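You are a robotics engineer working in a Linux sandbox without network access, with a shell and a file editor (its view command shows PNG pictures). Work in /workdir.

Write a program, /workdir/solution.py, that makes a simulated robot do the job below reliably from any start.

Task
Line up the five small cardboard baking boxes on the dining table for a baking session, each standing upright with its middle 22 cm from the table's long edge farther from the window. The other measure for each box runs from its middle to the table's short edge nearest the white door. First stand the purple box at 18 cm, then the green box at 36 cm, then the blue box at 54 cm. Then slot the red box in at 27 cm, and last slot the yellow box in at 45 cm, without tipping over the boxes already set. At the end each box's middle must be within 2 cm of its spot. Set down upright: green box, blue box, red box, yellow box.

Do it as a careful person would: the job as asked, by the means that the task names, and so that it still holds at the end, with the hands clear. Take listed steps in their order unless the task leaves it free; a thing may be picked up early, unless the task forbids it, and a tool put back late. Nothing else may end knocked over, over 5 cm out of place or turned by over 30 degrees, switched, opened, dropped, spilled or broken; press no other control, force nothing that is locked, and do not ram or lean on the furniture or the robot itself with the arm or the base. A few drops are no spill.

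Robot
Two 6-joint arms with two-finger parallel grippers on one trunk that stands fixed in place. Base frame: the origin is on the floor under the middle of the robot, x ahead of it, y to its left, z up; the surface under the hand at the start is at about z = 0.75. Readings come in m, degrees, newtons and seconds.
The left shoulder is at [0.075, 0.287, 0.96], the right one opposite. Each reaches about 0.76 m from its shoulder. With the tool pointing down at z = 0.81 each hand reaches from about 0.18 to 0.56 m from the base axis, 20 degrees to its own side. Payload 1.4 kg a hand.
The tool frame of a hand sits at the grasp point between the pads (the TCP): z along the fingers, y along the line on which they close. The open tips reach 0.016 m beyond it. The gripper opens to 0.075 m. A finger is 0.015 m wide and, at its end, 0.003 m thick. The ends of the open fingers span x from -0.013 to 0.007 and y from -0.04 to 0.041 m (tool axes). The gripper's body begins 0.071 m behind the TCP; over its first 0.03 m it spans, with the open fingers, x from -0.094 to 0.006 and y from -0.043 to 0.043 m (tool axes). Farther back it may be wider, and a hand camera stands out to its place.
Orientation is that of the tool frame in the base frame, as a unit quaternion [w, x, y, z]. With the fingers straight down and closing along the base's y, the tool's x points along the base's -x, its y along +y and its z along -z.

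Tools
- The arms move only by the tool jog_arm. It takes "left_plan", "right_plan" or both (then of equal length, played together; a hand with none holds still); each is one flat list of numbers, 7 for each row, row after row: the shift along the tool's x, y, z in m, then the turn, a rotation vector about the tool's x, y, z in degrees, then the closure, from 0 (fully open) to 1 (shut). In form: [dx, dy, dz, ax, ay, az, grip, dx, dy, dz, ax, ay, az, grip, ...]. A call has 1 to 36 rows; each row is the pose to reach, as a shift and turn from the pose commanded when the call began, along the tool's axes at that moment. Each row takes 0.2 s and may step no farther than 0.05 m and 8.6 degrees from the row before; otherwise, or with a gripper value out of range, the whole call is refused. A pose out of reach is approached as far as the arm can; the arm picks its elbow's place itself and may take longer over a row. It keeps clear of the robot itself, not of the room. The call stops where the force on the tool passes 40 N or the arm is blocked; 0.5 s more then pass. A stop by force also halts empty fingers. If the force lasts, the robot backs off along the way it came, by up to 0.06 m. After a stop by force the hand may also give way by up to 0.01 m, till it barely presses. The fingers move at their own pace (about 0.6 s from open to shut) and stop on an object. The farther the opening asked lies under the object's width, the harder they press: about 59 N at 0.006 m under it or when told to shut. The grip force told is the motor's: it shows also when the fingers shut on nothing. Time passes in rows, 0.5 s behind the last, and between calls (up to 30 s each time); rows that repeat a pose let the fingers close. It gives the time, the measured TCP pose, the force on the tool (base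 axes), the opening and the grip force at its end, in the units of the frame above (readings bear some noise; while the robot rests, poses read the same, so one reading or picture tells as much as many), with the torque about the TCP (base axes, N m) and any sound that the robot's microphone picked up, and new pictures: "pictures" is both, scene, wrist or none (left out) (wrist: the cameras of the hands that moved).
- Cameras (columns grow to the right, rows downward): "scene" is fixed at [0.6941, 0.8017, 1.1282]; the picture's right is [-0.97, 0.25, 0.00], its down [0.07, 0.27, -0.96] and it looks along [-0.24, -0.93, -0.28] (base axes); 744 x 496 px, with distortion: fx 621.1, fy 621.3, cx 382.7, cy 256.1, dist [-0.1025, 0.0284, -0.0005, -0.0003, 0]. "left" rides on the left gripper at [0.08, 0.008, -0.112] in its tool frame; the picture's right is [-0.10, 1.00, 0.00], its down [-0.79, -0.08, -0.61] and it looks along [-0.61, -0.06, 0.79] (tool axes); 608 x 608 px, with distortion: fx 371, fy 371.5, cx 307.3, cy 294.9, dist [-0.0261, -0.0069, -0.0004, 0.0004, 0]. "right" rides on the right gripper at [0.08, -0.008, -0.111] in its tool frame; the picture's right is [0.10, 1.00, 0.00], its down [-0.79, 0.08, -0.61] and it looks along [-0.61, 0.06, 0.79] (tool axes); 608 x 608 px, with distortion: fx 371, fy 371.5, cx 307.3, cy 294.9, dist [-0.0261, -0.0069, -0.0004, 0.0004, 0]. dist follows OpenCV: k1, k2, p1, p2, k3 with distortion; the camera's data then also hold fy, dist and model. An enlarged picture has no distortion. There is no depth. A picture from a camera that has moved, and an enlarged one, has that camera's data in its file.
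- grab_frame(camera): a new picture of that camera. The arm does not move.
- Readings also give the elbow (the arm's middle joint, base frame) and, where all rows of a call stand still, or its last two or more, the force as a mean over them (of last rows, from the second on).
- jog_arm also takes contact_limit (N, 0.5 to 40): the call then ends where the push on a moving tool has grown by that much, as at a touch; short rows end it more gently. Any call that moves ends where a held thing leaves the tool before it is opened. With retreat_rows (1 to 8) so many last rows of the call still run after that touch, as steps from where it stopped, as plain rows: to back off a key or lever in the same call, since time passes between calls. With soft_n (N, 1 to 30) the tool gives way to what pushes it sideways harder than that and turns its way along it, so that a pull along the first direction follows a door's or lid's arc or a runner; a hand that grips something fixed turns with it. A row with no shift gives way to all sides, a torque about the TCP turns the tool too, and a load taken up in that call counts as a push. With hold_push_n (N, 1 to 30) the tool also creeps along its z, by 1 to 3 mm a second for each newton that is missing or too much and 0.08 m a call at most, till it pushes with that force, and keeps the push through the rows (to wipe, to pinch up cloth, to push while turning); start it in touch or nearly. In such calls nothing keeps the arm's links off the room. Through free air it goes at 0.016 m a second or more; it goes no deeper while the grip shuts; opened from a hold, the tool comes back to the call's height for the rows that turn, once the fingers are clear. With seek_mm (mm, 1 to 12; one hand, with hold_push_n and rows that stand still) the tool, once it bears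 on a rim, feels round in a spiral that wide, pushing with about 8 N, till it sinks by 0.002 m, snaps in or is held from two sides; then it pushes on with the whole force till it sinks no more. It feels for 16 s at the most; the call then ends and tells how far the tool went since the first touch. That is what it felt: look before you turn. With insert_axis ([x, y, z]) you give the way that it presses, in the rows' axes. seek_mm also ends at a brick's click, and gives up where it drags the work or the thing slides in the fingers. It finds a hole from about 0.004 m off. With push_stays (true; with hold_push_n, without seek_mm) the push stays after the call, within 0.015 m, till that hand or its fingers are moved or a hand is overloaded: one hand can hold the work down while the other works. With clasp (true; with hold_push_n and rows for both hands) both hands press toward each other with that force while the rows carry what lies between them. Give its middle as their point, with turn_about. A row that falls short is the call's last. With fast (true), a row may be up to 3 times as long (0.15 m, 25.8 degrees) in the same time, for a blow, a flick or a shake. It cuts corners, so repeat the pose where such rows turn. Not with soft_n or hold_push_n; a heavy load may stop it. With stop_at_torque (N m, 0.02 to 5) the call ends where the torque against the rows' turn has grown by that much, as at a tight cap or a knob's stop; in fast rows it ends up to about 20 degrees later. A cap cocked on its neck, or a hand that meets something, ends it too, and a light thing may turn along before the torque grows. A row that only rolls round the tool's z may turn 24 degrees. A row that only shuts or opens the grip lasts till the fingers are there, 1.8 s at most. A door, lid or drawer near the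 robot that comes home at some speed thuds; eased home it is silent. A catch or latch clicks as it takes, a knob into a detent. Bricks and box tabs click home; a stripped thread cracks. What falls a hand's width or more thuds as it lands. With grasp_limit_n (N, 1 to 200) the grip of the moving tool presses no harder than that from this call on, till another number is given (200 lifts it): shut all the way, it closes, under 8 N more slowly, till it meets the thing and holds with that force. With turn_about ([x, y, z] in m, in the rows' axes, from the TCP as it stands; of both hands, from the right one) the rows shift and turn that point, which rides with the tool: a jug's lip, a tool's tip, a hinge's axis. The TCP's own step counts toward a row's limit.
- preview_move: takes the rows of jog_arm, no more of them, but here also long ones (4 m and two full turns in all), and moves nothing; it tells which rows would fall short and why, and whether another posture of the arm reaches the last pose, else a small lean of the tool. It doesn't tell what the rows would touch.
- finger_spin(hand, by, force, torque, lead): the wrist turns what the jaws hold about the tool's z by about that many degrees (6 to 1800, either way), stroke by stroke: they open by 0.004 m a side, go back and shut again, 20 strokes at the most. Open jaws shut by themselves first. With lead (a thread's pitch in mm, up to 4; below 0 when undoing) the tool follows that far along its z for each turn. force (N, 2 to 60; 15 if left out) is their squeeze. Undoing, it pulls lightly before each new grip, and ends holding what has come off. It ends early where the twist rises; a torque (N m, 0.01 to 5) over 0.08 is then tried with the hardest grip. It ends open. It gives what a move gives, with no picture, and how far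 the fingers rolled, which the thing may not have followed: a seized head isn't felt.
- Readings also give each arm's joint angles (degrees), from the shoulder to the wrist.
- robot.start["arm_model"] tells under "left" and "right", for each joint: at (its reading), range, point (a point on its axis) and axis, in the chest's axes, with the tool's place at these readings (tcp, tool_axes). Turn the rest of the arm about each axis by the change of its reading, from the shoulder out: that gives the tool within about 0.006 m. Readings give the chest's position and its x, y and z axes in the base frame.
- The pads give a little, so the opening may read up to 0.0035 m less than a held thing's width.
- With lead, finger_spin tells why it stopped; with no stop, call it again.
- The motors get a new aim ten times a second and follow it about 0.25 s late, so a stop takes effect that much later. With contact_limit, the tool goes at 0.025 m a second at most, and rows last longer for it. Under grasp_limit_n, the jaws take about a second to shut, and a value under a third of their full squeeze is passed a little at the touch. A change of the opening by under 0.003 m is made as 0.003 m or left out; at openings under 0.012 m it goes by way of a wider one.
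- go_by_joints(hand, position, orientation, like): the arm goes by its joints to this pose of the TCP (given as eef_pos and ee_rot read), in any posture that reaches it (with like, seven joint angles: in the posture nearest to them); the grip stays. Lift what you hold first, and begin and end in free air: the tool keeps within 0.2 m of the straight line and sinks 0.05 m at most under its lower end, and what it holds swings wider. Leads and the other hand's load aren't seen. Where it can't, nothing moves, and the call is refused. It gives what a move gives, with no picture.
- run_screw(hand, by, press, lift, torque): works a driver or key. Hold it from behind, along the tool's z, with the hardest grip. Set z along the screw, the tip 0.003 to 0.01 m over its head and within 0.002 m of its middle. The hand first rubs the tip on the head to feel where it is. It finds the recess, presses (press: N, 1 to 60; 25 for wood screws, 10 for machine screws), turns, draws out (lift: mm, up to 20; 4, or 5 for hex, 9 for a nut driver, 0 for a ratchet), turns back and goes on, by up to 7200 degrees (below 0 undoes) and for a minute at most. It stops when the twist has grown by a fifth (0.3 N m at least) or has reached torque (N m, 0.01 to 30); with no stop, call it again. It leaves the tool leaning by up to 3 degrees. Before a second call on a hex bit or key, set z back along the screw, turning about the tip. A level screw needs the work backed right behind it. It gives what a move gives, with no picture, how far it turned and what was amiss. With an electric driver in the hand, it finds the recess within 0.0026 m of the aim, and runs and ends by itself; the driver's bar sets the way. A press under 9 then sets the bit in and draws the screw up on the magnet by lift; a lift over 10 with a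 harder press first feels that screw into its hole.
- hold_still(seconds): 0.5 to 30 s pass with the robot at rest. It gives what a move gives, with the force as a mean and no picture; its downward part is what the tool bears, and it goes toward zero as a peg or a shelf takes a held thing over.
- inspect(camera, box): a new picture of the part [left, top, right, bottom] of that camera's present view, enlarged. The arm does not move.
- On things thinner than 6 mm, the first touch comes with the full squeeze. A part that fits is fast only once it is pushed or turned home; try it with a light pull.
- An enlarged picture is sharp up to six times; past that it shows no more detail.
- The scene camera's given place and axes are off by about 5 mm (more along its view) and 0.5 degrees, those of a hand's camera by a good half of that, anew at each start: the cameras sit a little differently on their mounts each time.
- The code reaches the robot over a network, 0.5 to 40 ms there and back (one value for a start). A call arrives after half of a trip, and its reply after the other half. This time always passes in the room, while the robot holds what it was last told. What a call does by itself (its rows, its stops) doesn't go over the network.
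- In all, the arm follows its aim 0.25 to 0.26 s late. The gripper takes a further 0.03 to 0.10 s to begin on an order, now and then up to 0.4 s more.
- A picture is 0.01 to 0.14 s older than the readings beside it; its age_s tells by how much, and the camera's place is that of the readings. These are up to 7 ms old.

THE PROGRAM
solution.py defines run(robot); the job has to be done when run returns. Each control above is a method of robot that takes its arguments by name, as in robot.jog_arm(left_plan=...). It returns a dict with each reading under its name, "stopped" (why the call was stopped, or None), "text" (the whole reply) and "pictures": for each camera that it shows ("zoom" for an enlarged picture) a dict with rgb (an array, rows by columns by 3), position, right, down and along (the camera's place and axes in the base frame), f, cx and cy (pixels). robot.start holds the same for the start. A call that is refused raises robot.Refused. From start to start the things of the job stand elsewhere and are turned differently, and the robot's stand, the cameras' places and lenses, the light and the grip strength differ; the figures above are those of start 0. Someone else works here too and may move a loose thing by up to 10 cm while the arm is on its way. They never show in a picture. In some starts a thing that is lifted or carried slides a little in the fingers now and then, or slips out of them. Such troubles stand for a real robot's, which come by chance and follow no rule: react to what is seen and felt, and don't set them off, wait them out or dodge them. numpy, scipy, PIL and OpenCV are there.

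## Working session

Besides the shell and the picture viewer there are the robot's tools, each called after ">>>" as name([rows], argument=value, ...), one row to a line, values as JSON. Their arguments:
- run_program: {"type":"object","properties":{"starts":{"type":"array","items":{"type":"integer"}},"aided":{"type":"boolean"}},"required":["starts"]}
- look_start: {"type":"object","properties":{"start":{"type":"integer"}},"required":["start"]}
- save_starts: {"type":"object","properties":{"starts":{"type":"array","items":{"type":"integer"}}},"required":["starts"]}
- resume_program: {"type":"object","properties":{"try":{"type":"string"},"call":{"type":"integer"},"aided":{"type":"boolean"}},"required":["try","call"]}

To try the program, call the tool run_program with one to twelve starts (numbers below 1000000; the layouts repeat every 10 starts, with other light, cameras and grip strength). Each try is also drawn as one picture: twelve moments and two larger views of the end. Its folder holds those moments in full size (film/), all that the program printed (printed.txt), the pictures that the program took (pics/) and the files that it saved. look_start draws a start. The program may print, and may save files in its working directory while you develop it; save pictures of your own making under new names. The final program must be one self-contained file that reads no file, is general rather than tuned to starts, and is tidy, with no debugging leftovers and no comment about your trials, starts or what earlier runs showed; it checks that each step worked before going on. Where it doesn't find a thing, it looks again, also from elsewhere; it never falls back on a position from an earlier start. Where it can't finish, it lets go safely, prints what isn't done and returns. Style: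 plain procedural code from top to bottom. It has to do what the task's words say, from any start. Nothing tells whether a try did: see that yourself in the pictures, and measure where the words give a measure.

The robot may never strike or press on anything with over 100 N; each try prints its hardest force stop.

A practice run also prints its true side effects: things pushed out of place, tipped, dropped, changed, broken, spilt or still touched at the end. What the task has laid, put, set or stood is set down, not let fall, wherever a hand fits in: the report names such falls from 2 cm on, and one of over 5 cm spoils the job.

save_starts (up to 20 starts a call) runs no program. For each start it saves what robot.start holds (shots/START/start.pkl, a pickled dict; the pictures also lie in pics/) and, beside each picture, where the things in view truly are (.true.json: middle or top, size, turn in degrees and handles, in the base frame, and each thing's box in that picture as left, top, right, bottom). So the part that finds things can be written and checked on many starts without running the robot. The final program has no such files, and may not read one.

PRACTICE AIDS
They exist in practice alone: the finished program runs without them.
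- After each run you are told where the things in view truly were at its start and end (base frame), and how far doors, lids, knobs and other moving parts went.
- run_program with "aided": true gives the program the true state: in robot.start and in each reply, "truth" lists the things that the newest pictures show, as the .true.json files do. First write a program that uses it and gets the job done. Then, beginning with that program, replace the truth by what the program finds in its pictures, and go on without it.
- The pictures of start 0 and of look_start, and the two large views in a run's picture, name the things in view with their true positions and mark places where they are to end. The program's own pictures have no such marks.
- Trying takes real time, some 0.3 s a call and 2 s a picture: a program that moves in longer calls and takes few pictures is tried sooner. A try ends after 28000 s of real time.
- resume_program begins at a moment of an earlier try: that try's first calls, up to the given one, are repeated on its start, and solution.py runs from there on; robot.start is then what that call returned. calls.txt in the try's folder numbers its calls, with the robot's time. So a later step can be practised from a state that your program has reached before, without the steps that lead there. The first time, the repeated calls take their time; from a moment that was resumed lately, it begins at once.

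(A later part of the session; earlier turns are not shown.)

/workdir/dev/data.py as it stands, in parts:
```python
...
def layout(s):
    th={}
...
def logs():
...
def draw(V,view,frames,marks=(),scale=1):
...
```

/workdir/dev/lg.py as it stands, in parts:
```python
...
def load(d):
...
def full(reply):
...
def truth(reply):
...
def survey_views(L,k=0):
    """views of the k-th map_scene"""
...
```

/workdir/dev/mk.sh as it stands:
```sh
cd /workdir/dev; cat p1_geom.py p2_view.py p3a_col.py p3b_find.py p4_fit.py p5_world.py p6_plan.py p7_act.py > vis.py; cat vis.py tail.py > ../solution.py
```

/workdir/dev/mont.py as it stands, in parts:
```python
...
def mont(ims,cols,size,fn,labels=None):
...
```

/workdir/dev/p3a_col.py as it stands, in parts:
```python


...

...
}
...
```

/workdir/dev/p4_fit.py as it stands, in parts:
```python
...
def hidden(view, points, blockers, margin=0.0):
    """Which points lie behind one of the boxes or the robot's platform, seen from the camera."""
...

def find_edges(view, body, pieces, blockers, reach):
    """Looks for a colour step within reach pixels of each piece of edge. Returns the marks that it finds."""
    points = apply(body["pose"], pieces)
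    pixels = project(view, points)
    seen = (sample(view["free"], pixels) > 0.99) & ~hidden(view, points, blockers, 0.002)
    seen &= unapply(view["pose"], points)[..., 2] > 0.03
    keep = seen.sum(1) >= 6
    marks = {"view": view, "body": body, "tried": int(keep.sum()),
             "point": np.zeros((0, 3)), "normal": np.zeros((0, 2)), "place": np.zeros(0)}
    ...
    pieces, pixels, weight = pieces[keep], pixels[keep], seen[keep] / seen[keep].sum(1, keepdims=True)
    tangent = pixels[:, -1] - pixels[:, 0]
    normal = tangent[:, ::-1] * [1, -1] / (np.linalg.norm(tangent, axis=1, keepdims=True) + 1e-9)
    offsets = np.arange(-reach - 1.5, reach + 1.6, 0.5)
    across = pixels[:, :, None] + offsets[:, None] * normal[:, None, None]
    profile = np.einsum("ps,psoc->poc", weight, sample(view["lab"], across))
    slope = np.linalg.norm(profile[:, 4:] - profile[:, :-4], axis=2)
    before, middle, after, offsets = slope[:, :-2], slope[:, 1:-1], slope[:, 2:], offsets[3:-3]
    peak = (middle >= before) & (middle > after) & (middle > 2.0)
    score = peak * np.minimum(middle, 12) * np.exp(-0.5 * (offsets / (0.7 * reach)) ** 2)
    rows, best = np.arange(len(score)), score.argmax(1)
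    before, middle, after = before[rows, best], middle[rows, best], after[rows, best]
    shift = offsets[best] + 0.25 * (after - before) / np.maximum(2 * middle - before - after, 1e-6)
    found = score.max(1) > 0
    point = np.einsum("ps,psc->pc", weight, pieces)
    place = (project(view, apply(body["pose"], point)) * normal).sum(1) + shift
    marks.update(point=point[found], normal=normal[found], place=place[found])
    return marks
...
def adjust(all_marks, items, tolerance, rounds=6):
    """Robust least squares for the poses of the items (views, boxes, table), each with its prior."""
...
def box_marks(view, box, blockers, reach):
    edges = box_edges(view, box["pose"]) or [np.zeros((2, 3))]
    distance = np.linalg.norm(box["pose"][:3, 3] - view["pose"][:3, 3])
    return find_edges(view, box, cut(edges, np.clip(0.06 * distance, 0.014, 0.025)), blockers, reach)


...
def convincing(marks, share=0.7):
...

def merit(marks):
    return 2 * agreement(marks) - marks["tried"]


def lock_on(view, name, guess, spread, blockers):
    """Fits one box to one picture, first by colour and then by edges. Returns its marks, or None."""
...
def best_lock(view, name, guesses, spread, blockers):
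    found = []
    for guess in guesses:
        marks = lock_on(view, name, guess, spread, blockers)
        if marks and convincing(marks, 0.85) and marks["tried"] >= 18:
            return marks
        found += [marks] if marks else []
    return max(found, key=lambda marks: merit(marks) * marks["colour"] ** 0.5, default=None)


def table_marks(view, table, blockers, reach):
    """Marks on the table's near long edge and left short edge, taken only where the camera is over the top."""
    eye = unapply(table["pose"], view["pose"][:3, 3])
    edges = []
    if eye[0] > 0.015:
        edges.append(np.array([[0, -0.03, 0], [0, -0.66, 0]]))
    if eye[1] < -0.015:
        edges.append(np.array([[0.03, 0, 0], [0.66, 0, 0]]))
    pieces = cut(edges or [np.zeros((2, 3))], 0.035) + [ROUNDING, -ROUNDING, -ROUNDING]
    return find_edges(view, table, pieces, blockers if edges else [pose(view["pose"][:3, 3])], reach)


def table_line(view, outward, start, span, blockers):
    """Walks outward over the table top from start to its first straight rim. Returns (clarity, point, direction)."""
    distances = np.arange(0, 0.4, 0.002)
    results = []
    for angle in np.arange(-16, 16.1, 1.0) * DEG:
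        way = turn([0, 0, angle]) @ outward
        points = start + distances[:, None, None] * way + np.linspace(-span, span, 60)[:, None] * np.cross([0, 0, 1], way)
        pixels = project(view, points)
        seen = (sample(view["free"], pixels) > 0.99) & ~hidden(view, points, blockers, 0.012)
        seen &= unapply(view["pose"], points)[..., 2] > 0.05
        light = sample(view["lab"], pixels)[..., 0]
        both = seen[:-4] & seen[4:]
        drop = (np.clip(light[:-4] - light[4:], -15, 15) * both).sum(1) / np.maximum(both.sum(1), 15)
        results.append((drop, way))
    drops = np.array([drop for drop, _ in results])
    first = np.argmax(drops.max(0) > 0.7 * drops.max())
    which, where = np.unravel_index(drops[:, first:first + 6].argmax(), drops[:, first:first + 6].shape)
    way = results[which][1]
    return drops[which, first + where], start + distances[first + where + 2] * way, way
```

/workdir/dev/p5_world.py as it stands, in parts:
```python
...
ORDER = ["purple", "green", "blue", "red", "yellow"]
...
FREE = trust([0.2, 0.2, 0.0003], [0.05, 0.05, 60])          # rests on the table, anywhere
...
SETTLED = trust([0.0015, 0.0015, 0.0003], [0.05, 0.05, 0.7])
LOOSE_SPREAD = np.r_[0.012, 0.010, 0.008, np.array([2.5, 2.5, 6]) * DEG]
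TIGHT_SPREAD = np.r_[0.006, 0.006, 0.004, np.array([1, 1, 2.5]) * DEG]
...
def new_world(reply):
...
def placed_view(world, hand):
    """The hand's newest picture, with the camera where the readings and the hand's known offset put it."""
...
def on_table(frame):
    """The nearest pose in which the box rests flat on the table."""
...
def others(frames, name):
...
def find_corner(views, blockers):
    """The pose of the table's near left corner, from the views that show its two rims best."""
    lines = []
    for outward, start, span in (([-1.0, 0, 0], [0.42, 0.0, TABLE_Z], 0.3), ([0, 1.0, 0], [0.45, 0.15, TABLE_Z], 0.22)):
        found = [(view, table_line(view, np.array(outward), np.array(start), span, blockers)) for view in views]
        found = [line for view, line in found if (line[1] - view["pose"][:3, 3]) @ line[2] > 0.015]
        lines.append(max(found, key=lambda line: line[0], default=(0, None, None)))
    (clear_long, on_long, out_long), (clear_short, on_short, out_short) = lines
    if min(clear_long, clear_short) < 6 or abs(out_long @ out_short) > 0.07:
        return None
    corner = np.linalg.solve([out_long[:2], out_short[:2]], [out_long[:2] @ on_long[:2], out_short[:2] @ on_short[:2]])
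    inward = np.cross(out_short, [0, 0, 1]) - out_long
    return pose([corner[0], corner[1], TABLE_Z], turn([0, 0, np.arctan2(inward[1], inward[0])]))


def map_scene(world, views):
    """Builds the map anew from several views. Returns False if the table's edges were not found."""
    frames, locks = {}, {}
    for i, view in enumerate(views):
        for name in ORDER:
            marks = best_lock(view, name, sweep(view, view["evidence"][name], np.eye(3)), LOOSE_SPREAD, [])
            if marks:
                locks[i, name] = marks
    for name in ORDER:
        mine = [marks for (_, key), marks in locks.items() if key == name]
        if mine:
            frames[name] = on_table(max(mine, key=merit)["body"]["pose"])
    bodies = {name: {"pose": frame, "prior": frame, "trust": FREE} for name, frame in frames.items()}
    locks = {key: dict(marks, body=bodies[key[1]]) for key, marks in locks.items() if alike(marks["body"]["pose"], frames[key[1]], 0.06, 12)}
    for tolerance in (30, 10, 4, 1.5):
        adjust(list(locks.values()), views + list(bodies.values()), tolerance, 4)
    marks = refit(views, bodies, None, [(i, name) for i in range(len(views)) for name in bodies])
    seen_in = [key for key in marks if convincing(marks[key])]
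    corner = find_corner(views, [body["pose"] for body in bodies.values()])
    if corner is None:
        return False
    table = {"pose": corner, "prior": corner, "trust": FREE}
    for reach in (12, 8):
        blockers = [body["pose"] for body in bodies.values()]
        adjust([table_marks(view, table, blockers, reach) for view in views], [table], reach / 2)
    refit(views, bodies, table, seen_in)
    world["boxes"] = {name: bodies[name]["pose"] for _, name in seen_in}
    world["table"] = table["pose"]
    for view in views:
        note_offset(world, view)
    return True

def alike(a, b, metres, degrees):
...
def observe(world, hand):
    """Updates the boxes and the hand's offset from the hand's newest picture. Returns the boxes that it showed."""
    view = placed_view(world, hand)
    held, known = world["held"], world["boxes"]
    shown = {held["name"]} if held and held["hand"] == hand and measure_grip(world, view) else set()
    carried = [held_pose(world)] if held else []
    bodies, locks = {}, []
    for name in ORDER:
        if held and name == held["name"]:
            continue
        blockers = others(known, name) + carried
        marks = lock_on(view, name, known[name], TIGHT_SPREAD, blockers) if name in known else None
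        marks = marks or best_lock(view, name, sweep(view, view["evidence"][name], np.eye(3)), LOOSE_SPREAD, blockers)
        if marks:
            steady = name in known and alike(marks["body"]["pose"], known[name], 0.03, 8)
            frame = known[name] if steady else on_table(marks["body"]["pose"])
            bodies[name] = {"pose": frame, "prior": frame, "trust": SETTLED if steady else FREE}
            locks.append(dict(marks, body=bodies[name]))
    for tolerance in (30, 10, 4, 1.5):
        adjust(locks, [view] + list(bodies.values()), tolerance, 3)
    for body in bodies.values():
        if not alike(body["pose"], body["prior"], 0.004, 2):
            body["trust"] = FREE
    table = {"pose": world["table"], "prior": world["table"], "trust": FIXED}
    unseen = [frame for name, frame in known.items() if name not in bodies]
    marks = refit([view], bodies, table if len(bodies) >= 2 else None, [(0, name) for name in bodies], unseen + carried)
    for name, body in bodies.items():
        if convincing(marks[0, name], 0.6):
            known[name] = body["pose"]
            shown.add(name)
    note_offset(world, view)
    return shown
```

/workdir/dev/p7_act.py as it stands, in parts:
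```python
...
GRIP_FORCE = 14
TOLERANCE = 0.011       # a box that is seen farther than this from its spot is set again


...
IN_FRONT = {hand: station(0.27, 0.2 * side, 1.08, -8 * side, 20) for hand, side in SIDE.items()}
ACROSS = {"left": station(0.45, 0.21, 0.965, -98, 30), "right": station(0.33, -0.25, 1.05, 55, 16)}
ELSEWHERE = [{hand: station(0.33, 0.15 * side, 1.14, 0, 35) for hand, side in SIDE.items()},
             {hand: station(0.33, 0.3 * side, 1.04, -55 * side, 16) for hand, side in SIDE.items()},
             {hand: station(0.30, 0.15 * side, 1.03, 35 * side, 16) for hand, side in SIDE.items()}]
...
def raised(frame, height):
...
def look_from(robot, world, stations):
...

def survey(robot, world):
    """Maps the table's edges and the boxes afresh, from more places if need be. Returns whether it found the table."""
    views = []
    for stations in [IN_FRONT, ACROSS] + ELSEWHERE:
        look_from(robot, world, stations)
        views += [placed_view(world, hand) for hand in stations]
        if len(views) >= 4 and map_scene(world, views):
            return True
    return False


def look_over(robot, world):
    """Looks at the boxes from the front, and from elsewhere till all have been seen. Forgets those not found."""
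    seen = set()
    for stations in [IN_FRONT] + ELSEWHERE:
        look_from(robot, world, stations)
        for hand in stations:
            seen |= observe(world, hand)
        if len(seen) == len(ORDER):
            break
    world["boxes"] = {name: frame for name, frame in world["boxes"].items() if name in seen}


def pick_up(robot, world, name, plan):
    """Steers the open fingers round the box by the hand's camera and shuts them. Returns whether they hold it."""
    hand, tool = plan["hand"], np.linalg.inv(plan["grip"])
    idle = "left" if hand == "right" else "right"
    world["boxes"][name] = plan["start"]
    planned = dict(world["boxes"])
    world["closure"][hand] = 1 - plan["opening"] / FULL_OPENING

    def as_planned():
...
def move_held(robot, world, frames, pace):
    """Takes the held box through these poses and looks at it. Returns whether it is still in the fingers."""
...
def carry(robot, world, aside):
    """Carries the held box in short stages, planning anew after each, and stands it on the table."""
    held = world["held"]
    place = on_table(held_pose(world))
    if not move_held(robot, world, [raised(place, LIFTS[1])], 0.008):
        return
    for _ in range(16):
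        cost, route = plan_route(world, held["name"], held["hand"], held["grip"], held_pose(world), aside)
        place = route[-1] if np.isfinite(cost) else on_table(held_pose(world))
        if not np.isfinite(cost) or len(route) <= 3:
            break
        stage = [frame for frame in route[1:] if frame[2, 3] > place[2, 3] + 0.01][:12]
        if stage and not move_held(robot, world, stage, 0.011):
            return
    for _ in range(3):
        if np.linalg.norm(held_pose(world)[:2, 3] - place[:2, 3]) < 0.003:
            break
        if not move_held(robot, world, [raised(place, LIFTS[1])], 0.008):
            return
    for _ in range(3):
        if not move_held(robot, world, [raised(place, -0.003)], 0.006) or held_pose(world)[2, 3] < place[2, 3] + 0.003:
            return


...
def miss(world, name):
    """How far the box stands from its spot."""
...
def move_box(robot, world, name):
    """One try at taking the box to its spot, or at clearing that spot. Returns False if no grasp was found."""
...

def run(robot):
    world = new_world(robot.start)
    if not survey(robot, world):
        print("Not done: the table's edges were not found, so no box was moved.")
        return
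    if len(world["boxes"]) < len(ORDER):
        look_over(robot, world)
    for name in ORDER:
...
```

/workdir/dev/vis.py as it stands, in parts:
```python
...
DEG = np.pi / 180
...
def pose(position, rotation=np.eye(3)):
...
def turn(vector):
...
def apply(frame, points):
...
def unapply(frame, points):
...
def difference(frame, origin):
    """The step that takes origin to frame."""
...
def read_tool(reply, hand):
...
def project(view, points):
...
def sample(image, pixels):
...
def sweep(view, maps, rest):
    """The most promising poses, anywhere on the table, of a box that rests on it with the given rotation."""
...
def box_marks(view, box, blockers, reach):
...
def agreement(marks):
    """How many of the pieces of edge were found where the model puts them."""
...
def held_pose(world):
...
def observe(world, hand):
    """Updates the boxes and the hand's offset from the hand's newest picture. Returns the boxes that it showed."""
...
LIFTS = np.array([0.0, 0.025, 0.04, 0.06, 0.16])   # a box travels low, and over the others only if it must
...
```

```bash
cd /workdir/dev; python - <<'E'
s=open('p4_fit.py').read()
a=s.index('def table_line')
s=s[:a]+'''def table_line(view, outward, start, span, blockers):
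    """Walks outward over the table top, along many rays, to the first strong change of colour on each.

    Returns the straight line through most of these places as (votes, point, outward direction).
    """
    sideways = np.cross([0, 0, 1], outward)
    points = start + np.arange(0, 0.4, 0.002)[:, None, None] * outward + np.linspace(-span, span, 80)[:, None] * sideways
    pixels = project(view, points)
    seen = (sample(view["free"], pixels) > 0.99) & ~hidden(view, points, blockers, 0.012)
    seen &= unapply(view["pose"], points)[..., 2] > 0.05
    colour = sample(view["lab"], pixels)
    wood = np.median(view["lab"][:len(view["lab"]) * 3 // 7:4, ::4], axis=(0, 1))
    on_wood = seen & (np.linalg.norm(colour - wood, axis=2) < 22)
    change = np.linalg.norm(colour[:-4] - colour[4:], axis=2) * (on_wood[:-4] & seen[4:])
    peaks = (change[1:-1] > 12) & (change[1:-1] >= np.maximum(change[:-2], change[2:]))
    rays = np.flatnonzero(peaks.any(0))
    rim = points[peaks.argmax(0)[rays] + 3, rays]
    best = (0, start, outward)
    for angle in np.arange(-20, 20.1, 0.5) * DEG if len(rim) else []:
        way = turn([0, 0, angle]) @ outward
        close = np.exp(-0.5 * ((rim @ way - (rim @ way)[:, None]) / 0.002) ** 2)
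        votes = close.sum(1)
        if votes.max() > best[0]:
            best = (votes.max(), close[votes.argmax()] @ rim / votes.max(), way)
    return best
'''
s=s.replace('''def find_edges(view, body, pieces, blockers, reach):''','''def find_edges(view, body, pieces, blockers, reach, contrast):''')
s=s.replace("(middle > 2.0)","(middle > contrast)").replace("score = peak * np.minimum(middle, 12)","score = peak * np.minimum(middle, 6 * contrast)")
s=s.replace("0.014, 0.025)), blockers, reach)","0.014, 0.025)), blockers, reach, 2.0)").replace('''[pose(view["pose"][:3, 3])], reach)''','''[pose(view["pose"][:3, 3])], reach, 6.0)''')
open('p4_fit.py','w').write(s)
s=open('p5_world.py').read()
s=s.replace("min(clear_long, clear_short) < 6 or abs(out_long @ out_short) > 0.07","min(clear_long, clear_short) < 14 or abs(out_long @ out_short) > 0.07").replace("clear_long","votes_long").replace("clear_short","votes_short")
open('p5_world.py','w').write(s)
E
sh mk.sh; cat > t7.py <<'E'
from lg import *
def show(s,W,views,ok):
    lay,tab=layout(s); out=[]
    for k,(o,st,sp) in enumerate((([-1.,0,0],[.42,0,.75],.3),([0,1.,0],[.45,.15,.75],.22))):
        for v in views:
            l=V.table_line(v,np.array(o),np.array(st),sp,list(W['boxes'].values())); out.append('%2.0f:%+4.0f'%(l[0],(l[1][k]-tab[k])*1000))
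    T=W['table']
    print(s,' '.join(out), ok and [np.round((V.unapply(T,W['boxes'][k][:3,3])[:2]-(np.array(lay[k][:2])-tab))*1000).astype(int).tolist() for k in W['boxes']])
L=load('005_start2'); W,views=survey_views(L); ok=V.map_scene(W,views); show(2,W,views,ok)
for s,L in logs():
    if s in(0,2): continue
    L=dict(L); W=V.new_world(None); views=[]
    for t,h in (('A','left'),('A','right'),('C','left'),('B','right')):
        W['reply']=L[t]; views.append(V.placed_view(W,h))
    ok=V.map_scene(W,views); show(s,W,views,ok)
E
python t7.py
cat > rep.py <<'E'
"""compact trace of a run: python rep.py 005_start2 [from] [to]"""
from lg import *
import sys
L=load(sys.argv[1]); lo=int(sys.argv[2]) if len(sys.argv)>2 else 0; hi=int(sys.argv[3]) if len(sys.argv)>3 else 999
n=0; prev=None; line=''; T={}
def mm(v): return ' '.join('%.0f'%x for x in np.atleast_1d(v)*1000)
for e in L:
    if e[0]=='call':
        if line and lo<=n<=hi: print(line)
        n+=1; r=e[3]; hs=[h for h in V.SIDE if h+'_plan' in e[2]]; T.update(truth(r))
        line='%d %s t%.0f'%(n,[x for x in e[4] if x not in('run','drive','move_box','look_from','move_held')][-1][:9],r['time'])
        if len(hs)==1:
            h=hs[0]; t=V.read_tool(r,h); row=np.array(e[2][h+'_plan'][-7:])
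            line+=' %s[%s]'%(h[0],mm(t[:3,3]))
            if prev: 
                want=V.read_tool(prev,h)@V.pose(row[:3],V.turn(row[3:6]*V.DEG)); line+=' e[%s]'%mm(t[:3,3]-want[:3,3])
            line+=' F%s w%s'%(np.round(r[h+'_contact_force']).astype(int).tolist(),mm(r[h+'_grip_width']))
        if r['stopped']: line+=' STOP '+str(r['stopped'])[:80]
        if 'out of reach' in r['text']: line+=' REACH'
        if 'sound' in r['text'] or 'thud' in r['text']: line+=' SOUND'
        prev=r
    elif e[0]=='observe':
        h=e[1][0]; b,a=e[2],e[3]
        line+=' |'+''.join(k[0] for k in V.ORDER if k in e[4])+' do[%s]'%mm(a['offset'][h][:3]-b['offset'][h][:3])
        for k in a['boxes']:
            if k not in b['boxes']: line+=' NEW '+k
            elif not V.alike(a['boxes'][k],b['boxes'][k],0.004,3): line+=' %s moved[%s]'%(k,mm(a['boxes'][k][:2,3]-b['boxes'][k][:2,3]))
        if a['held']:
            d=V.difference(a['held']['grip'],b['held']['grip']); line+=' dg[%s %.1f]'%(mm(d[:3]),d[4]/V.DEG)
            k=a['held']['name']
            if k in truth(prev): line+=' z%s tilt%s'%(mm(T[k]['centre'][2]-.815),T[k]['tilt'])
        if e[5]>1.5: line+=' cpu%.1f'%e[5]
    elif e[0]=='plan_grasp':
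        p=e[4]
        if p: t=np.linalg.inv(p['grip']); line+='\n== %s %s p%.0f off%s o%s cpu%.1f'%(e[1][0],p['hand'],np.degrees(np.arctan2(t[0,2],-t[2,2])),mm(-t[0,3]),mm(p['opening']),e[5])
        else: line+='\n== no plan '+e[1][0]
    elif e[0]=='map_scene': line+=' map %s %s cpu%.1f'%(e[4],len(e[3]['boxes']),e[5])
if lo<=n<=hi: print(line)
E
python rep.py 005_start2 0 55
```

```text
2  0:+300  1:+266 32:  +4  0:+300 58:  -0 18:  -2  0:-200 11:  -4 [[1, -3], [2, -3], [2, -2], [2, -3], [0, -4]]
1  0:+200  0:+200 10:  +5 54:  +3 36:  +2  5:  +2 53:  +1 18:  +0 [[4, -3], [4, -3], [3, -4], [4, -1], [4, -2]]
3  0:+250  0:+250  7:  +2 47:  +4 53:  +2  0:-150 65:  +2  8:  -1 [[-1, -3], [-1, -5], [-1, -1], [0, -2], [-1, -5]]
4  0:+250  0:+250  5:  +2 51:  +5 43:  +2  2:  +2 54:  -0  8:  -4 [[0, -2], [1, -4], [0, -4], [0, -1], [0, -2]]
5  0:+200  0:+200 14:  +5 60:  +2 55:  -3 17:  -5 70:  -2 13:  -5 [[0, -3], [0, -4], [0, -1], [1, -2], [1, -3]]
6  0:+250  0:+250  3:  +9 50:  +7 44:  +1  7:  -2 53:  -1 12:  -2 [[0, -3], [0, -3], [-1, -3], [1, -1], [0, -2]]
7  0:+250  0:+250  8: +12 51: +11 34:  +1  0:-250 39:  +0 11:  -1 [[1, -1], [1, -3], [2, -3], [1, 0], [1, -1]]
8  0:+200  0:+200 13: +11 59:  +9 46:  -4 16:  -6 60:  -3 24:  -6 [[3, -3], [4, -4], [2, -1], [2, -1], [3, -2]]
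9  0:+250  0:+250  7:  +3 50:  +7 43:  +0  8:  -1 71:  -1 22:  -3 [[0, -2], [1, -2], [0, -4], [0, -1], [0, -2]]
10  0:+200  0:+200 12:  +1 60:  +4 50:  +2 20:  +1 71:  +2 25:  -1 [[2, -3], [2, -3], [2, -1], [2, -2], [3, -4]]
1 survey t2
2 survey t6 map True 5 cpu8.1
== purple right p45 off0 o75 cpu1.0
3 pick_up t20 |p do[-1 1 -7]
4 pick_up t22 r[595 -44 914] e[-1 3 2] F[-4, -1, 1] w75 |p do[-1 3 -1]
5 pick_up t24 r[599 -50 912] e[2 0 -0] F[2, 1, 2] w75 |p do[0 0 -0]
6 pick_up t26 r[618 -51 856] e[-3 -1 -2] F[-6, -3, 1] w75 |p do[0 0 -0]
7 set_finge t30 r[620 -50 857] e[2 1 1] F[-4, -1, 0] w39
8 carry t32 r[613 -54 863] e[-7 -5 -18] F[-5, -3, -1] w39 |p do[0 -0 0] dg[1 -1 -0 -0.0] z6 tilt3
9 carry t36 r[503 -47 871] e[2 -2 -10] F[5, 2, -2] w39 |pg do[-1 -2 1] dg[-0 -0 0 -0.0] z15 tilt2
10 carry t40 r[383 1 884] e[-0 -1 3] F[-1, -3, -3] w39 |pgr do[4 -3 0] dg[-0 0 -0 0.0] z28 tilt2
11 carry t44 r[388 124 887] e[4 2 7] F[-2, -6, -4] w39 |py do[1 0 -0] dg[3 -0 4 -2.8] z26 tilt4
12 carry t46 r[382 163 887] e[2 -1 3] F[-3, -9, -3] w39 |py do[-1 -0 -1] dg[-0 -0 0 0.0] z26 tilt1
13 carry t50 r[382 166 861] e[-0 3 4] F[-1, 0, 2] w39 |py do[-0 1 0] dg[0 0 -1 0.2] z0 tilt0
14 set_finge t52 r[383 166 862] e[1 0 1] F[-3, -5, 0] w75
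15 let_go t54 r[348 166 945] e[1 1 -11] F[-1, -2, -2] w75
16 look_over t57 |pgry do[-3 4 -3] |pgbry do[-3 0 5]
== purple left p20 off0 o75 cpu0.6
17 pick_up t60 |pry do[-0 -0 -0]
18 pick_up t62 l[374 154 917] e[3 0 3] F[0, -1, 1] w75 |pry do[0 0 -1]
19 pick_up t65 l[382 154 856] e[1 0 0] F[1, -1, 1] w75 |p do[0 1 -1]
20 set_finge t69 l[380 154 852] e[-2 1 -4] F[0, -1, 1] w39
21 carry t70 l[373 157 869] e[-6 3 -12] F[0, 0, -4] w39 |py do[-1 1 0] dg[-4 -0 0 0.3] z16 tilt1
22 carry t72 l[403 166 887] e[1 -2 8] F[-4, 1, -2] w39 |py do[1 -2 -0] dg[0 0 0 -0.0] z34 tilt2
23 carry t75 l[403 168 882] e[3 1 3] F[-1, -1, 0] w39 |py do[0 -0 0] dg[1 -0 3 -1.0] z30 tilt1
24 carry t77 l[399 169 880] e[-1 1 -2] F[-2, 0, -2] w39 |py do[1 0 0] dg[-1 1 -3 1.0] z28 tilt0
25 carry t80 l[400 167 853] e[1 -1 2] F[0, 0, 0] w39 |py do[-1 2 0] dg[0 -0 0 -0.0] z1 tilt1
26 set_finge t81 l[402 166 853] e[3 -1 -0] F[3, 0, 0] w75
27 let_go t83 l[383 167 944] e[-2 1 -7] F[-1, 2, -2] w75
28 look_over t86 |pgry do[-1 -2 0] |pgbry do[1 -1 1]
== green right p20 off0 o75 cpu1.1
29 pick_up t90 |gby do[1 3 -0]
30 pick_up t92 r[440 -126 914] e[1 3 4] F[-1, 0, 2] w75 |gby do[-0 1 -0]
31 pick_up t94 r[441 -130 910] e[1 -0 -0] F[-1, 0, 2] w75 |gby do[-0 0 0]
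32 pick_up t96 r[452 -131 852] e[1 -0 0] F[-2, 0, 2] w75 |gby do[-0 -1 -0]
33 set_finge t99 r[452 -130 849] e[-1 0 -3] F[-2, -1, 2] w39
34 carry t101 r[445 -133 859] e[-7 -3 -18] F[1, 0, -4] w39 |gby do[-0 -0 -1] dg[-1 -2 1 0.3] z9 tilt2
35 carry t105 r[405 -27 888] e[2 -3 10] F[-3, -3, -2] w39 |gry do[3 -2 -1] yellow moved[-6 39] dg[-0 0 2 -2.6] z33 tilt4
36 carry t107 r[410 -7 882] e[2 0 2] F[-3, -4, -2] w39 |gr do[0 0 -0] dg[0 -0 -0 0.0] z28 tilt1
37 carry t109 r[406 -3 881] e[2 -1 1] F[-1, -2, -2] w39 |pgr do[0 -1 -0] dg[0 0 0 -0.1] z27 tilt0
38 carry t112 r[405 -0 855] e[1 2 3] F[0, 0, 1] w39 |gr do[0 -0 0] dg[-0 -0 -0 0.0] z1 tilt0
39 set_finge t113 r[404 -0 855] e[-0 0 -0] F[1, -1, 0] w75
40 let_go t115 r[390 0 944] e[1 0 -10] F[2, -1, -2] w75
41 look_over t118 |pgbry do[-0 0 0] yellow moved[7 -39] |pgbr do[-3 -1 4]
== blue right p20 off0 o75 cpu1.0
42 pick_up t122 |b do[-2 4 -1]
43 pick_up t125 r[469 -307 916] e[6 1 6] F[0, 0, 2] w75 |b do[1 1 -0]
44 pick_up t127 r[462 -310 905] e[0 -0 -5] F[-2, 0, 0] w75 |b do[1 -1 0]
45 pick_up t129 r[473 -312 856] e[2 -4 5] F[0, 0, 2] w75 |b do[-0 1 -1]
46 set_finge t133 r[472 -312 854] e[-1 1 -2] F[0, 1, 1] w39
47 carry t135 r[465 -311 864] e[-7 0 -16] F[0, 1, -5] w39 |b do[0 0 0] dg[-3 -3 -0 -0.3] z10 tilt3
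48 carry t139 r[404 -206 882] e[1 -5 2] F[0, -1, -2] w39 |by do[0 -1 1] yellow moved[14 8] dg[0 -0 -0 -0.0] z28 tilt2
49 carry t142 r[402 -187 880] e[-3 -0 2] F[-4, -2, -2] w39 |gby do[1 -4 0] yellow moved[-25 -11] dg[0 -0 -0 -0.0] z27 tilt1
50 carry t144 r[409 -181 879] e[3 2 1] F[-3, -1, -2] w39 |gby do[1 1 -1] yellow moved[27 24] dg[-0 -0 0 0.1] z26 tilt0
51 carry t146 r[408 -182 878] e[3 1 -1] F[3, 1, -1] w39 |gby do[-0 1 -0] dg[-0 0 0 -0.1] z24 tilt0
52 carry t148 r[404 -183 877] e[-0 1 -2] F[4, 1, -2] w39 |gby do[-1 -0 1] dg[0 0 -0 -0.1] z23 tilt1
53 carry t150 r[407 -183 856] e[1 1 6] F[-2, 0, 0] w39 |gb do[-0 -0 0] dg[-0 -0 -0 0.0] z3 tilt1
54 carry t151 r[407 -184 854] e[1 -0 4] F[-2, 0, 1] w39 |b do[0 0 0] dg[0 -0 0 0.2] z0 tilt0
55 set_finge t153 r[408 -184 854] e[0 0 0] F[-1, 0, 1] w75
```

```bash
cd /workdir/dev; cat >> lg.py <<'E'
def observes(L):
    """yield (call number, reply, entry)"""
    n=0
    for e in L:
        if e[0]=='call': n+=1; r=e[3]
        elif e[0]=='observe': yield n,r,e
def picture(W,hand,scale=1):
    v=V.placed_view(W,hand); fr=list(W['boxes'].values())+([V.held_pose(W)] if W['held'] else [])
    ms=[V.box_marks(v,{'pose':f},[g for g in fr if g is not f],3) for f in fr]
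    return draw(V,v,[f for f in fr if V.unapply(v['pose'],V.apply(f,V.CORNERS))[:,2].min()>0.01],ms,scale),ms
E
cat > show.py <<'E'
"""python show.py run [-r] n n n : pictures of these calls with the fit after observe (-r: redo observe with present code)"""
from lg import *
import sys
a=sys.argv[2:]; redo='-r' in a; ns=[int(x) for x in a if x!='-r']
L=load(sys.argv[1]); ims=[];lb=[]
for n,r,e in observes(L):
    if n in ns:
        W=copy.deepcopy(e[2 if redo else 3]); W['reply']=full(r); out=V.observe(W,e[1][0]) if redo else e[4]
        im,ms=picture(W,e[1][0]); ims.append(im[:456]); lb.append('%d %s %s'%(n,e[1][0][0],''.join(k[0] for k in out)))
        print(lb[-1],['%s %.0f/%d'%(k[0],V.agreement(m),m['tried']) for k,m in zip(list(W['boxes'])+['Held'],ms) if m['tried']])
mont(ims,min(3,len(ims)),(500,375),'m1.png',lb)
E
python show.py 005_start2 6 10 11 35 48 49
```

```text
6 r p ['p 14/14']
10 r pgr ['g 27/32', 'r 14/18', 'y 5/6', 'H 11/11']
11 r yp ['y 23/24', 'H 14/14']
35 r ygr ['r 17/19', 'y 10/12', 'p 4/4', 'H 21/23']
48 r yb ['y 8/12', 'g 1/4', 'H 21/23']
49 r gyb ['y 12/19', 'g 9/9', 'H 21/23']
```

View /workdir/dev/m1.png

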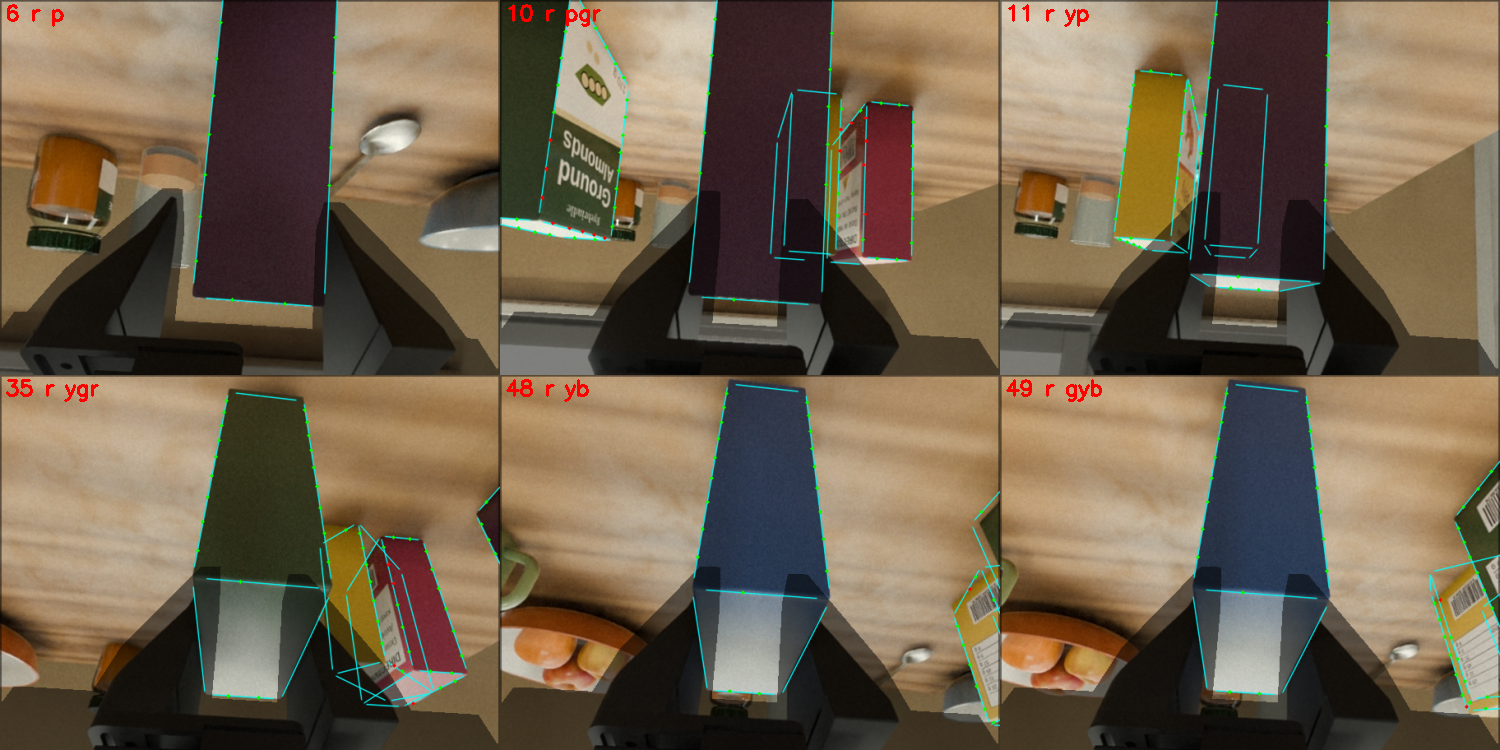

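```bash
cd /workdir/dev; python - <<'E'
s=open('p4_fit.py').read()
s=s.replace('''def merit(marks):''','''def beyond_doubt(marks):
    return agreement(marks) >= max(15, 0.8 * marks["tried"])


def merit(marks):''')
s=s.replace('''if marks and convincing(marks, 0.85) and marks["tried"] >= 18:''','''if marks and beyond_doubt(marks) and convincing(marks, 0.88):''')
open('p4_fit.py','w').write(s)
s=open('p5_world.py').read()
a=s.index('    bodies, locks = {}, []\n'); b=s.index('    table = {"pose": world["table"]')
s=s[:a]+'''    locks = {}
    for name in ORDER:
        if held and name == held["name"]:
            continue
        blockers = others(known, name) + carried
        marks = lock_on(view, name, known[name], TIGHT_SPREAD, blockers) if name in known else None
        marks = marks or best_lock(view, name, sweep(view, view["evidence"][name], np.eye(3)), LOOSE_SPREAD, blockers)
        if marks and name in known and alike(marks["body"]["pose"], known[name], 0.03, 8):
            locks[name] = dict(marks, body={"pose": known[name], "prior": known[name], "trust": SETTLED}, sure=beyond_doubt(marks))
        elif marks and beyond_doubt(marks):
            frame = on_table(marks["body"]["pose"])
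            locks[name] = dict(marks, body={"pose": frame, "prior": frame, "trust": FREE}, sure=True)
    for tolerance in (30, 10, 4, 1.5):
        adjust(list(locks.values()), [view] + [marks["body"] for marks in locks.values()], tolerance, 3)
    bodies = {}
    for name, marks in locks.items():
        body = marks["body"]
        if alike(body["pose"], body["prior"], 0.004, 2):
            bodies[name] = body
        elif marks["sure"]:
            bodies[name] = dict(body, trust=FREE)
'''+s[b:]
open('p5_world.py','w').write(s)

s=open('p7_act.py').read()
s=s.replace('''    if not move_held(robot, world, [raised(place, LIFTS[1])], 0.008):
        return
    for _ in range(16):''','''    for _ in range(3):
        if not move_held(robot, world, [raised(place, LIFTS[1] + 0.004)], 0.008):
            return
        if held_pose(world)[2, 3] > place[2, 3] + LIFTS[1] - 0.007:
            break
    for _ in range(16):''')
s=s.replace('''    for _ in range(3):
        if np.linalg.norm(held_pose(world)[:2, 3] - place[:2, 3]) < 0.003:''','''    for _ in range(2):
        if np.linalg.norm(held_pose(world)[:2, 3] - place[:2, 3]) < 0.005:''')
s=s.replace('''TOLERANCE = 0.011       # a box that is seen farther than this from its spot is set again
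''','''NEAT, GOOD_ENOUGH = 0.009, 0.014     # a box is set again once if it misses its spot by the first, always by the second
MOST_TRIES = 7
''')
a=s.index('def survey'); b=s.index('def look_over'); c=s.index('def pick_up')
s=s[:a]+s[b:c]+'''def survey(robot, world):
    """Maps the table's edges and the boxes afresh, from more places if need be. Returns whether it found the table."""
    views = []
    for stations in [IN_FRONT, ACROSS] + ELSEWHERE:
        look_from(robot, world, stations)
        views += [placed_view(world, hand) for hand in stations]
        if len(views) >= 4 and map_scene(world, views):
            if len(world["boxes"]) < len(ORDER):
                look_over(robot, world)
            return True
    return False


'''+s[c:]
a=s.index('def run(')
s=s[:a]+'''def line_up(robot, world):
    """Does the job. Returns None, or what kept it from finishing."""
    if not survey(robot, world):
        return "the table's edges were not found"
    tries, checked = dict.fromkeys(ORDER, 0), False
    name = None
    while True:
        waiting = [key for key in ORDER if tries[key] == 0
                   or miss(world, key) > (NEAT if key == name and tries[key] == 1 else GOOD_ENOUGH)]
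        if not waiting and checked:
            return None
        if not waiting:
            name, checked = None, True
            if not survey(robot, world):
                return "the table's edges were not found for the last check"
            continue
        name, checked = waiting[0], False
        tries[name] += 1
        if name not in world["boxes"]:
            return f"the {name} box was not found standing on the table"
        if tries[name] > MOST_TRIES:
            return f"the {name} box did not come to its spot in {MOST_TRIES} tries"
        if not move_box(robot, world, name):
            return f"no safe way was found to take the {name} box to its spot"
        look_over(robot, world)


def run(robot):
    world = new_world(robot.start)
    problem = line_up(robot, world)
    print(problem, {name: round(1000 * float(miss(world, name)), 1) for name in ORDER})
'''
open('p7_act.py','w').write(s)
E
sh mk.sh; python show.py 005_start2 -r 35 48 49
```

```text
35 r gr ['r 19/22', 'y 8/8', 'p 4/4', 'H 21/23']
48 r b ['y 0/10', 'g 3/6', 'H 21/23']
49 r gb ['y 5/15', 'g 9/9', 'H 21/23']
```

>>> run_program(starts=[20,21,22,23,24,25], aided=true)

```text
start 20: the program ran to its end; ended at 254 s after 85 calls; force stops 0; side effects: none; picture: runs/006_start20/film.png
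truly, at the start (base frame, m): sultanas box middle [0.504, -0.1, 0.815], turned 180.0 degrees; dining table top [0.595, -0.325, 0.75], turned 90.0 degrees; ground almonds box middle [0.586, -0.177, 0.815], turned 180.0 degrees; marzipan box middle [0.7, -0.232, 0.815], turned -180.0 degrees; cake cases box middle [0.591, 0.189, 0.815], turned 180.0 degrees; strawberry jelly box middle [0.604, 0.077, 0.815], turned 180.0 degrees
truly, at the end (base frame, m): sultanas box middle [0.44, 0.119, 0.815], turned -180.0 degrees; dining table top [0.595, -0.325, 0.75], turned 90.0 degrees; ground almonds box middle [0.441, -0.057, 0.815], turned 179.0 degrees; marzipan box middle [0.438, -0.241, 0.815], turned 178.0 degrees; cake cases box middle [0.437, 0.029, 0.815], turned 180.0 degrees; strawberry jelly box middle [0.447, -0.141, 0.815], turned -179.0 degrees; blue breakfast bowl middle [0.85, 0.15, 0.782], turned 90.0 degrees
None {'purple': 2.5, 'green': 1.1, 'blue': 5.3, 'red': 4.9, 'yellow': 9.3}

start 21: the program ran to its end; ended at 239 s after 80 calls; force stops 0; side effects: none; picture: runs/006_start21/film.png
truly, at the start (base frame, m): sultanas box middle [0.673, 0.094, 0.815], turned 180.0 degrees; ground almonds box middle [0.543, -0.069, 0.815], turned 180.0 degrees; marzipan box middle [0.512, -0.204, 0.815], turned -180.0 degrees; cake cases box middle [0.667, 0.277, 0.815], turned 180.0 degrees; strawberry jelly box middle [0.662, 0.16, 0.815], turned 180.0 degrees
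truly, at the end (base frame, m): sultanas box middle [0.445, 0.222, 0.815], turned 180.0 degrees; dining table top [0.595, -0.225, 0.75], turned 90.0 degrees; ground almonds box middle [0.435, 0.045, 0.815], turned -179.0 degrees; marzipan box middle [0.435, -0.136, 0.815], turned 180.0 degrees; cake cases box middle [0.434, 0.129, 0.815], turned 179.0 degrees; strawberry jelly box middle [0.428, -0.045, 0.815], turned -179.0 degrees; green breakfast mug middle [0.62, -0.411, 0.796], turned 90.0 degrees; yellow napkin middle [0.4, -0.551, 0.751], its own corners [[0.554, -0.675, 0.751], [0.524, -0.397, 0.75], [0.246, -0.427, 0.75], [0.275, -0.702, 0.75]], 100% lying open; blue breakfast bowl middle [0.85, 0.25, 0.782], turned 90.0 degrees
None {'purple': 6.9, 'green': 3.9, 'blue': 3.1, 'red': 4.3, 'yellow': 9.7}

start 22: the program ran to its end; ended at 241 s after 75 calls; force stops 0; side effects: none; picture: runs/006_start22/film.png
truly, at the start (base frame, m): sultanas box middle [0.613, -0.05, 0.815], turned 180.0 degrees; ground almonds box middle [0.446, -0.131, 0.815], turned 180.0 degrees; marzipan box middle [0.465, -0.307, 0.815], turned -180.0 degrees; cake cases box middle [0.524, 0.107, 0.815], turned 180.0 degrees; strawberry jelly box middle [0.517, 0.044, 0.815], turned 180.0 degrees; green breakfast mug middle [0.52, -0.461, 0.796], turned 90.0 degrees
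truly, at the end (base frame, m): sultanas box middle [0.339, 0.174, 0.815], turned -179.0 degrees; dining table top [0.495, -0.275, 0.75], turned 90.0 degrees; ground almonds box middle [0.345, -0.007, 0.815], turned -179.0 degrees; marzipan box middle [0.341, -0.185, 0.815], turned -179.0 degrees; cake cases box middle [0.337, 0.08, 0.815], turned 179.0 degrees; strawberry jelly box middle [0.336, -0.101, 0.815], turned 179.0 degrees
truly, parts that move: black pepper lid turns from 0 (shut) to 115 (open) degrees: -0 at the start, -0 to -0 on the way, -0 at the end; table salt lid turns from 0 (shut) to 115 (open) degrees: -0 at the start, -0 to -0 on the way, -0 at the end
the table's edges were not found for the last check {'purple': 3.3, 'green': 5.6, 'blue': 1.7, 'red': 2.8, 'yellow': 5.7}

start 23: the program ran to its end; ended at 229 s after 81 calls; force stops 0; side effects: none; picture: runs/006_start23/film.png
truly, at the start (base frame, m): sultanas box middle [0.513, -0.04, 0.815], turned 180.0 degrees; dining table top [0.545, -0.325, 0.75], turned 90.0 degrees; ground almonds box middle [0.479, -0.274, 0.815], turned 180.0 degrees; marzipan box middle [0.457, -0.36, 0.815], turned -180.0 degrees; cake cases box middle [0.534, 0.167, 0.815], turned 180.0 degrees; strawberry jelly box middle [0.622, 0.045, 0.815], turned 180.0 degrees
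truly, at the end (base frame, m): sultanas box middle [0.388, 0.12, 0.815], turned -180.0 degrees; dining table top [0.545, -0.325, 0.75], turned 90.0 degrees; ground almonds box middle [0.395, -0.052, 0.815], turned -177.0 degrees; marzipan box middle [0.391, -0.235, 0.815], turned -180.0 degrees; cake cases box middle [0.391, 0.032, 0.815], turned 179.0 degrees; strawberry jelly box middle [0.389, -0.149, 0.815], turned -179.0 degrees; blue breakfast bowl middle [0.8, 0.15, 0.782], turned 90.0 degrees
truly, parts that move: black pepper lid turns from 0 (shut) to 115 (open) degrees: -0 at the start, -0 to -0 on the way, -0 at the end; table salt lid turns from 0 (shut) to 115 (open) degrees: -0 at the start, -0 to -0 on the way, -0 at the end
None {'purple': 4.3, 'green': 5.8, 'blue': 0.6, 'red': 1.3, 'yellow': 4.1}

start 24: the program ran to its end; ended at 197 s after 74 calls; force stops 0; side effects: none; picture: runs/006_start24/film.png
truly, at the start (base frame, m): sultanas box middle [0.502, 0.047, 0.815], turned -180.0 degrees; dining table top [0.545, -0.225, 0.75], turned 90.0 degrees; ground almonds box middle [0.505, -0.167, 0.815], turned -180.0 degrees; marzipan box middle [0.414, -0.224, 0.815], turned -180.0 degrees; cake cases box middle [0.55, 0.214, 0.815], turned -180.0 degrees; strawberry jelly box middle [0.628, 0.136, 0.815], turned -180.0 degrees
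truly, at the end (base frame, m): sultanas box middle [0.388, 0.222, 0.815], turned 179.0 degrees; dining table top [0.545, -0.225, 0.75], turned 90.0 degrees; ground almonds box middle [0.389, 0.044, 0.815], turned 180.0 degrees; marzipan box middle [0.389, -0.133, 0.815], turned 180.0 degrees; cake cases box middle [0.387, 0.131, 0.815], turned -179.0 degrees; strawberry jelly box middle [0.388, -0.05, 0.815], turned -179.0 degrees; green breakfast mug middle [0.57, -0.411, 0.796], turned 90.0 degrees; blue breakfast bowl middle [0.8, 0.25, 0.782], turned 90.0 degrees; dessert spoon middle [0.8, 0.1, 0.755], turned 90.0 degrees; yellow napkin middle [0.35, -0.551, 0.751], its own corners [[0.504, -0.675, 0.751], [0.474, -0.397, 0.75], [0.196, -0.427, 0.75], [0.226, -0.701, 0.75]], 100% lying open
None {'purple': 2.9, 'green': 1.7, 'blue': 3.1, 'red': 3.6, 'yellow': 5.1}

start 25: the program ran to its end; ended at 285 s after 94 calls; force stops 0; side effects: none; picture: runs/006_start25/film.png
truly, at the start (base frame, m): sultanas box middle [0.587, -0.066, 0.815], turned 180.0 degrees; ground almonds box middle [0.698, -0.105, 0.815], turned 180.0 degrees; marzipan box middle [0.524, -0.249, 0.815], turned -180.0 degrees; cake cases box middle [0.552, 0.173, 0.815], turned 180.0 degrees; strawberry jelly box middle [0.638, 0.099, 0.815], turned 180.0 degrees
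truly, at the end (base frame, m): sultanas box middle [0.446, 0.169, 0.815], turned -179.0 degrees; dining table top [0.595, -0.275, 0.75], turned 90.0 degrees; ground almonds box middle [0.439, -0.01, 0.815], turned 179.0 degrees; marzipan box middle [0.438, -0.186, 0.815], turned -180.0 degrees; cake cases box middle [0.438, 0.079, 0.815], turned 179.0 degrees; strawberry jelly box middle [0.436, -0.095, 0.815], turned -179.0 degrees; green breakfast mug middle [0.62, -0.461, 0.796], turned 90.0 degrees; blue breakfast bowl middle [0.85, 0.2, 0.782], turned 90.0 degrees
None {'purple': 6.0, 'green': 3.5, 'blue': 2.7, 'red': 5.0, 'yellow': 5.5}
```

```bash
cd /workdir/dev; for s in 20 21 22 23 24 25; do echo "--- $s"; python rep.py 006_start$s | grep -E "moved|NEW|STOP|REACH|SOUND|map |no plan|==" | cut -c1-170 | awk '/^==/{printf "%s; ", $2" "$3" "$4" "$5" "$6; next}{print "\n  "$0}' | grep -v '^$'; done
```

```text
--- 20
  2 survey t7 map True 5 cpu7.1
purple right p35 off-0 o75; green right p25 off-0 o75; blue right p45 off0 o75; red left p30 off0 o75; yellow left p45 off24 o75; 
  62 carry t191 l[536 18 917] e[9 61 23] F[2, -1, 1] w10 STOP stopped in row 8 (left hand): the held thing left the tool; the commanded pose i
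  67 look_over t204 |pgry do[-1 -1 1] yellow moved[1 27] |gbry do[-3 -1 3]
yellow right p40 off12 o75; 
  85 survey t254 map True 5 cpu6.3
--- 21
  2 survey t7 map True 5 cpu8.4
purple left p50 off0 o62; purple left p50 off0 o62; green right p30 off0 o75; blue right p20 off0 o75; red left p40 off0 o75; 
  49 pick_up t152 |ry do[2 -2 1] red moved[-0 -3]
red left p40 off0 o75; yellow left p40 off12 o75; 
  80 survey t239 map True 5 cpu6.4
--- 22
  2 survey t7 map True 5 cpu6.8
purple right p40 off0 o75; green right p20 off0 o75; blue right p20 off0 o75; red left p20 off0 o53; yellow left p30 off0 o75; 
  72 survey t210 map False 5 cpu5.3
  73 survey t220 map False 5 cpu6.1
  74 survey t229 map False 5 cpu7.2
  75 survey t241 map False 5 cpu8.1
--- 23
  2 survey t7 map True 5 cpu9.0
purple right p25 off-0 o75; green right p20 off0 o75; green right p20 off0 o75; blue right p20 off0 o75; red left p20 off0 o75; yellow left p40 off0 o75; 
  81 survey t229 map True 5 cpu5.5
--- 24
  2 survey t7 map True 5 cpu6.7
purple left p25 off-0 o75; green right p20 off0 o75; blue right p20 off0 o75; red left p25 off-0 o75; yellow left p35 off-0 o75; 
  74 survey t197 map True 5 cpu3.5
--- 25
  2 survey t7 map True 5 cpu8.3
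purple left p55 off0 o75; purple left p55 off0 o75; purple left p55 off0 o75; green right p55 off0 o75; blue right p20 off0 o75; red left p25 off-0 o75; yellow left p35 off12 o75; 
  76 carry t230 l[424 -108 908] e[2 1 1] F[4, -6, -1] w38 |gby do[-0 -0 -0] green moved[-39 -8] dg[0 0 0 -0.1] z27 tilt1
green left p30 off0 o75; 
  94 survey t285 map True 5 cpu6.1
```

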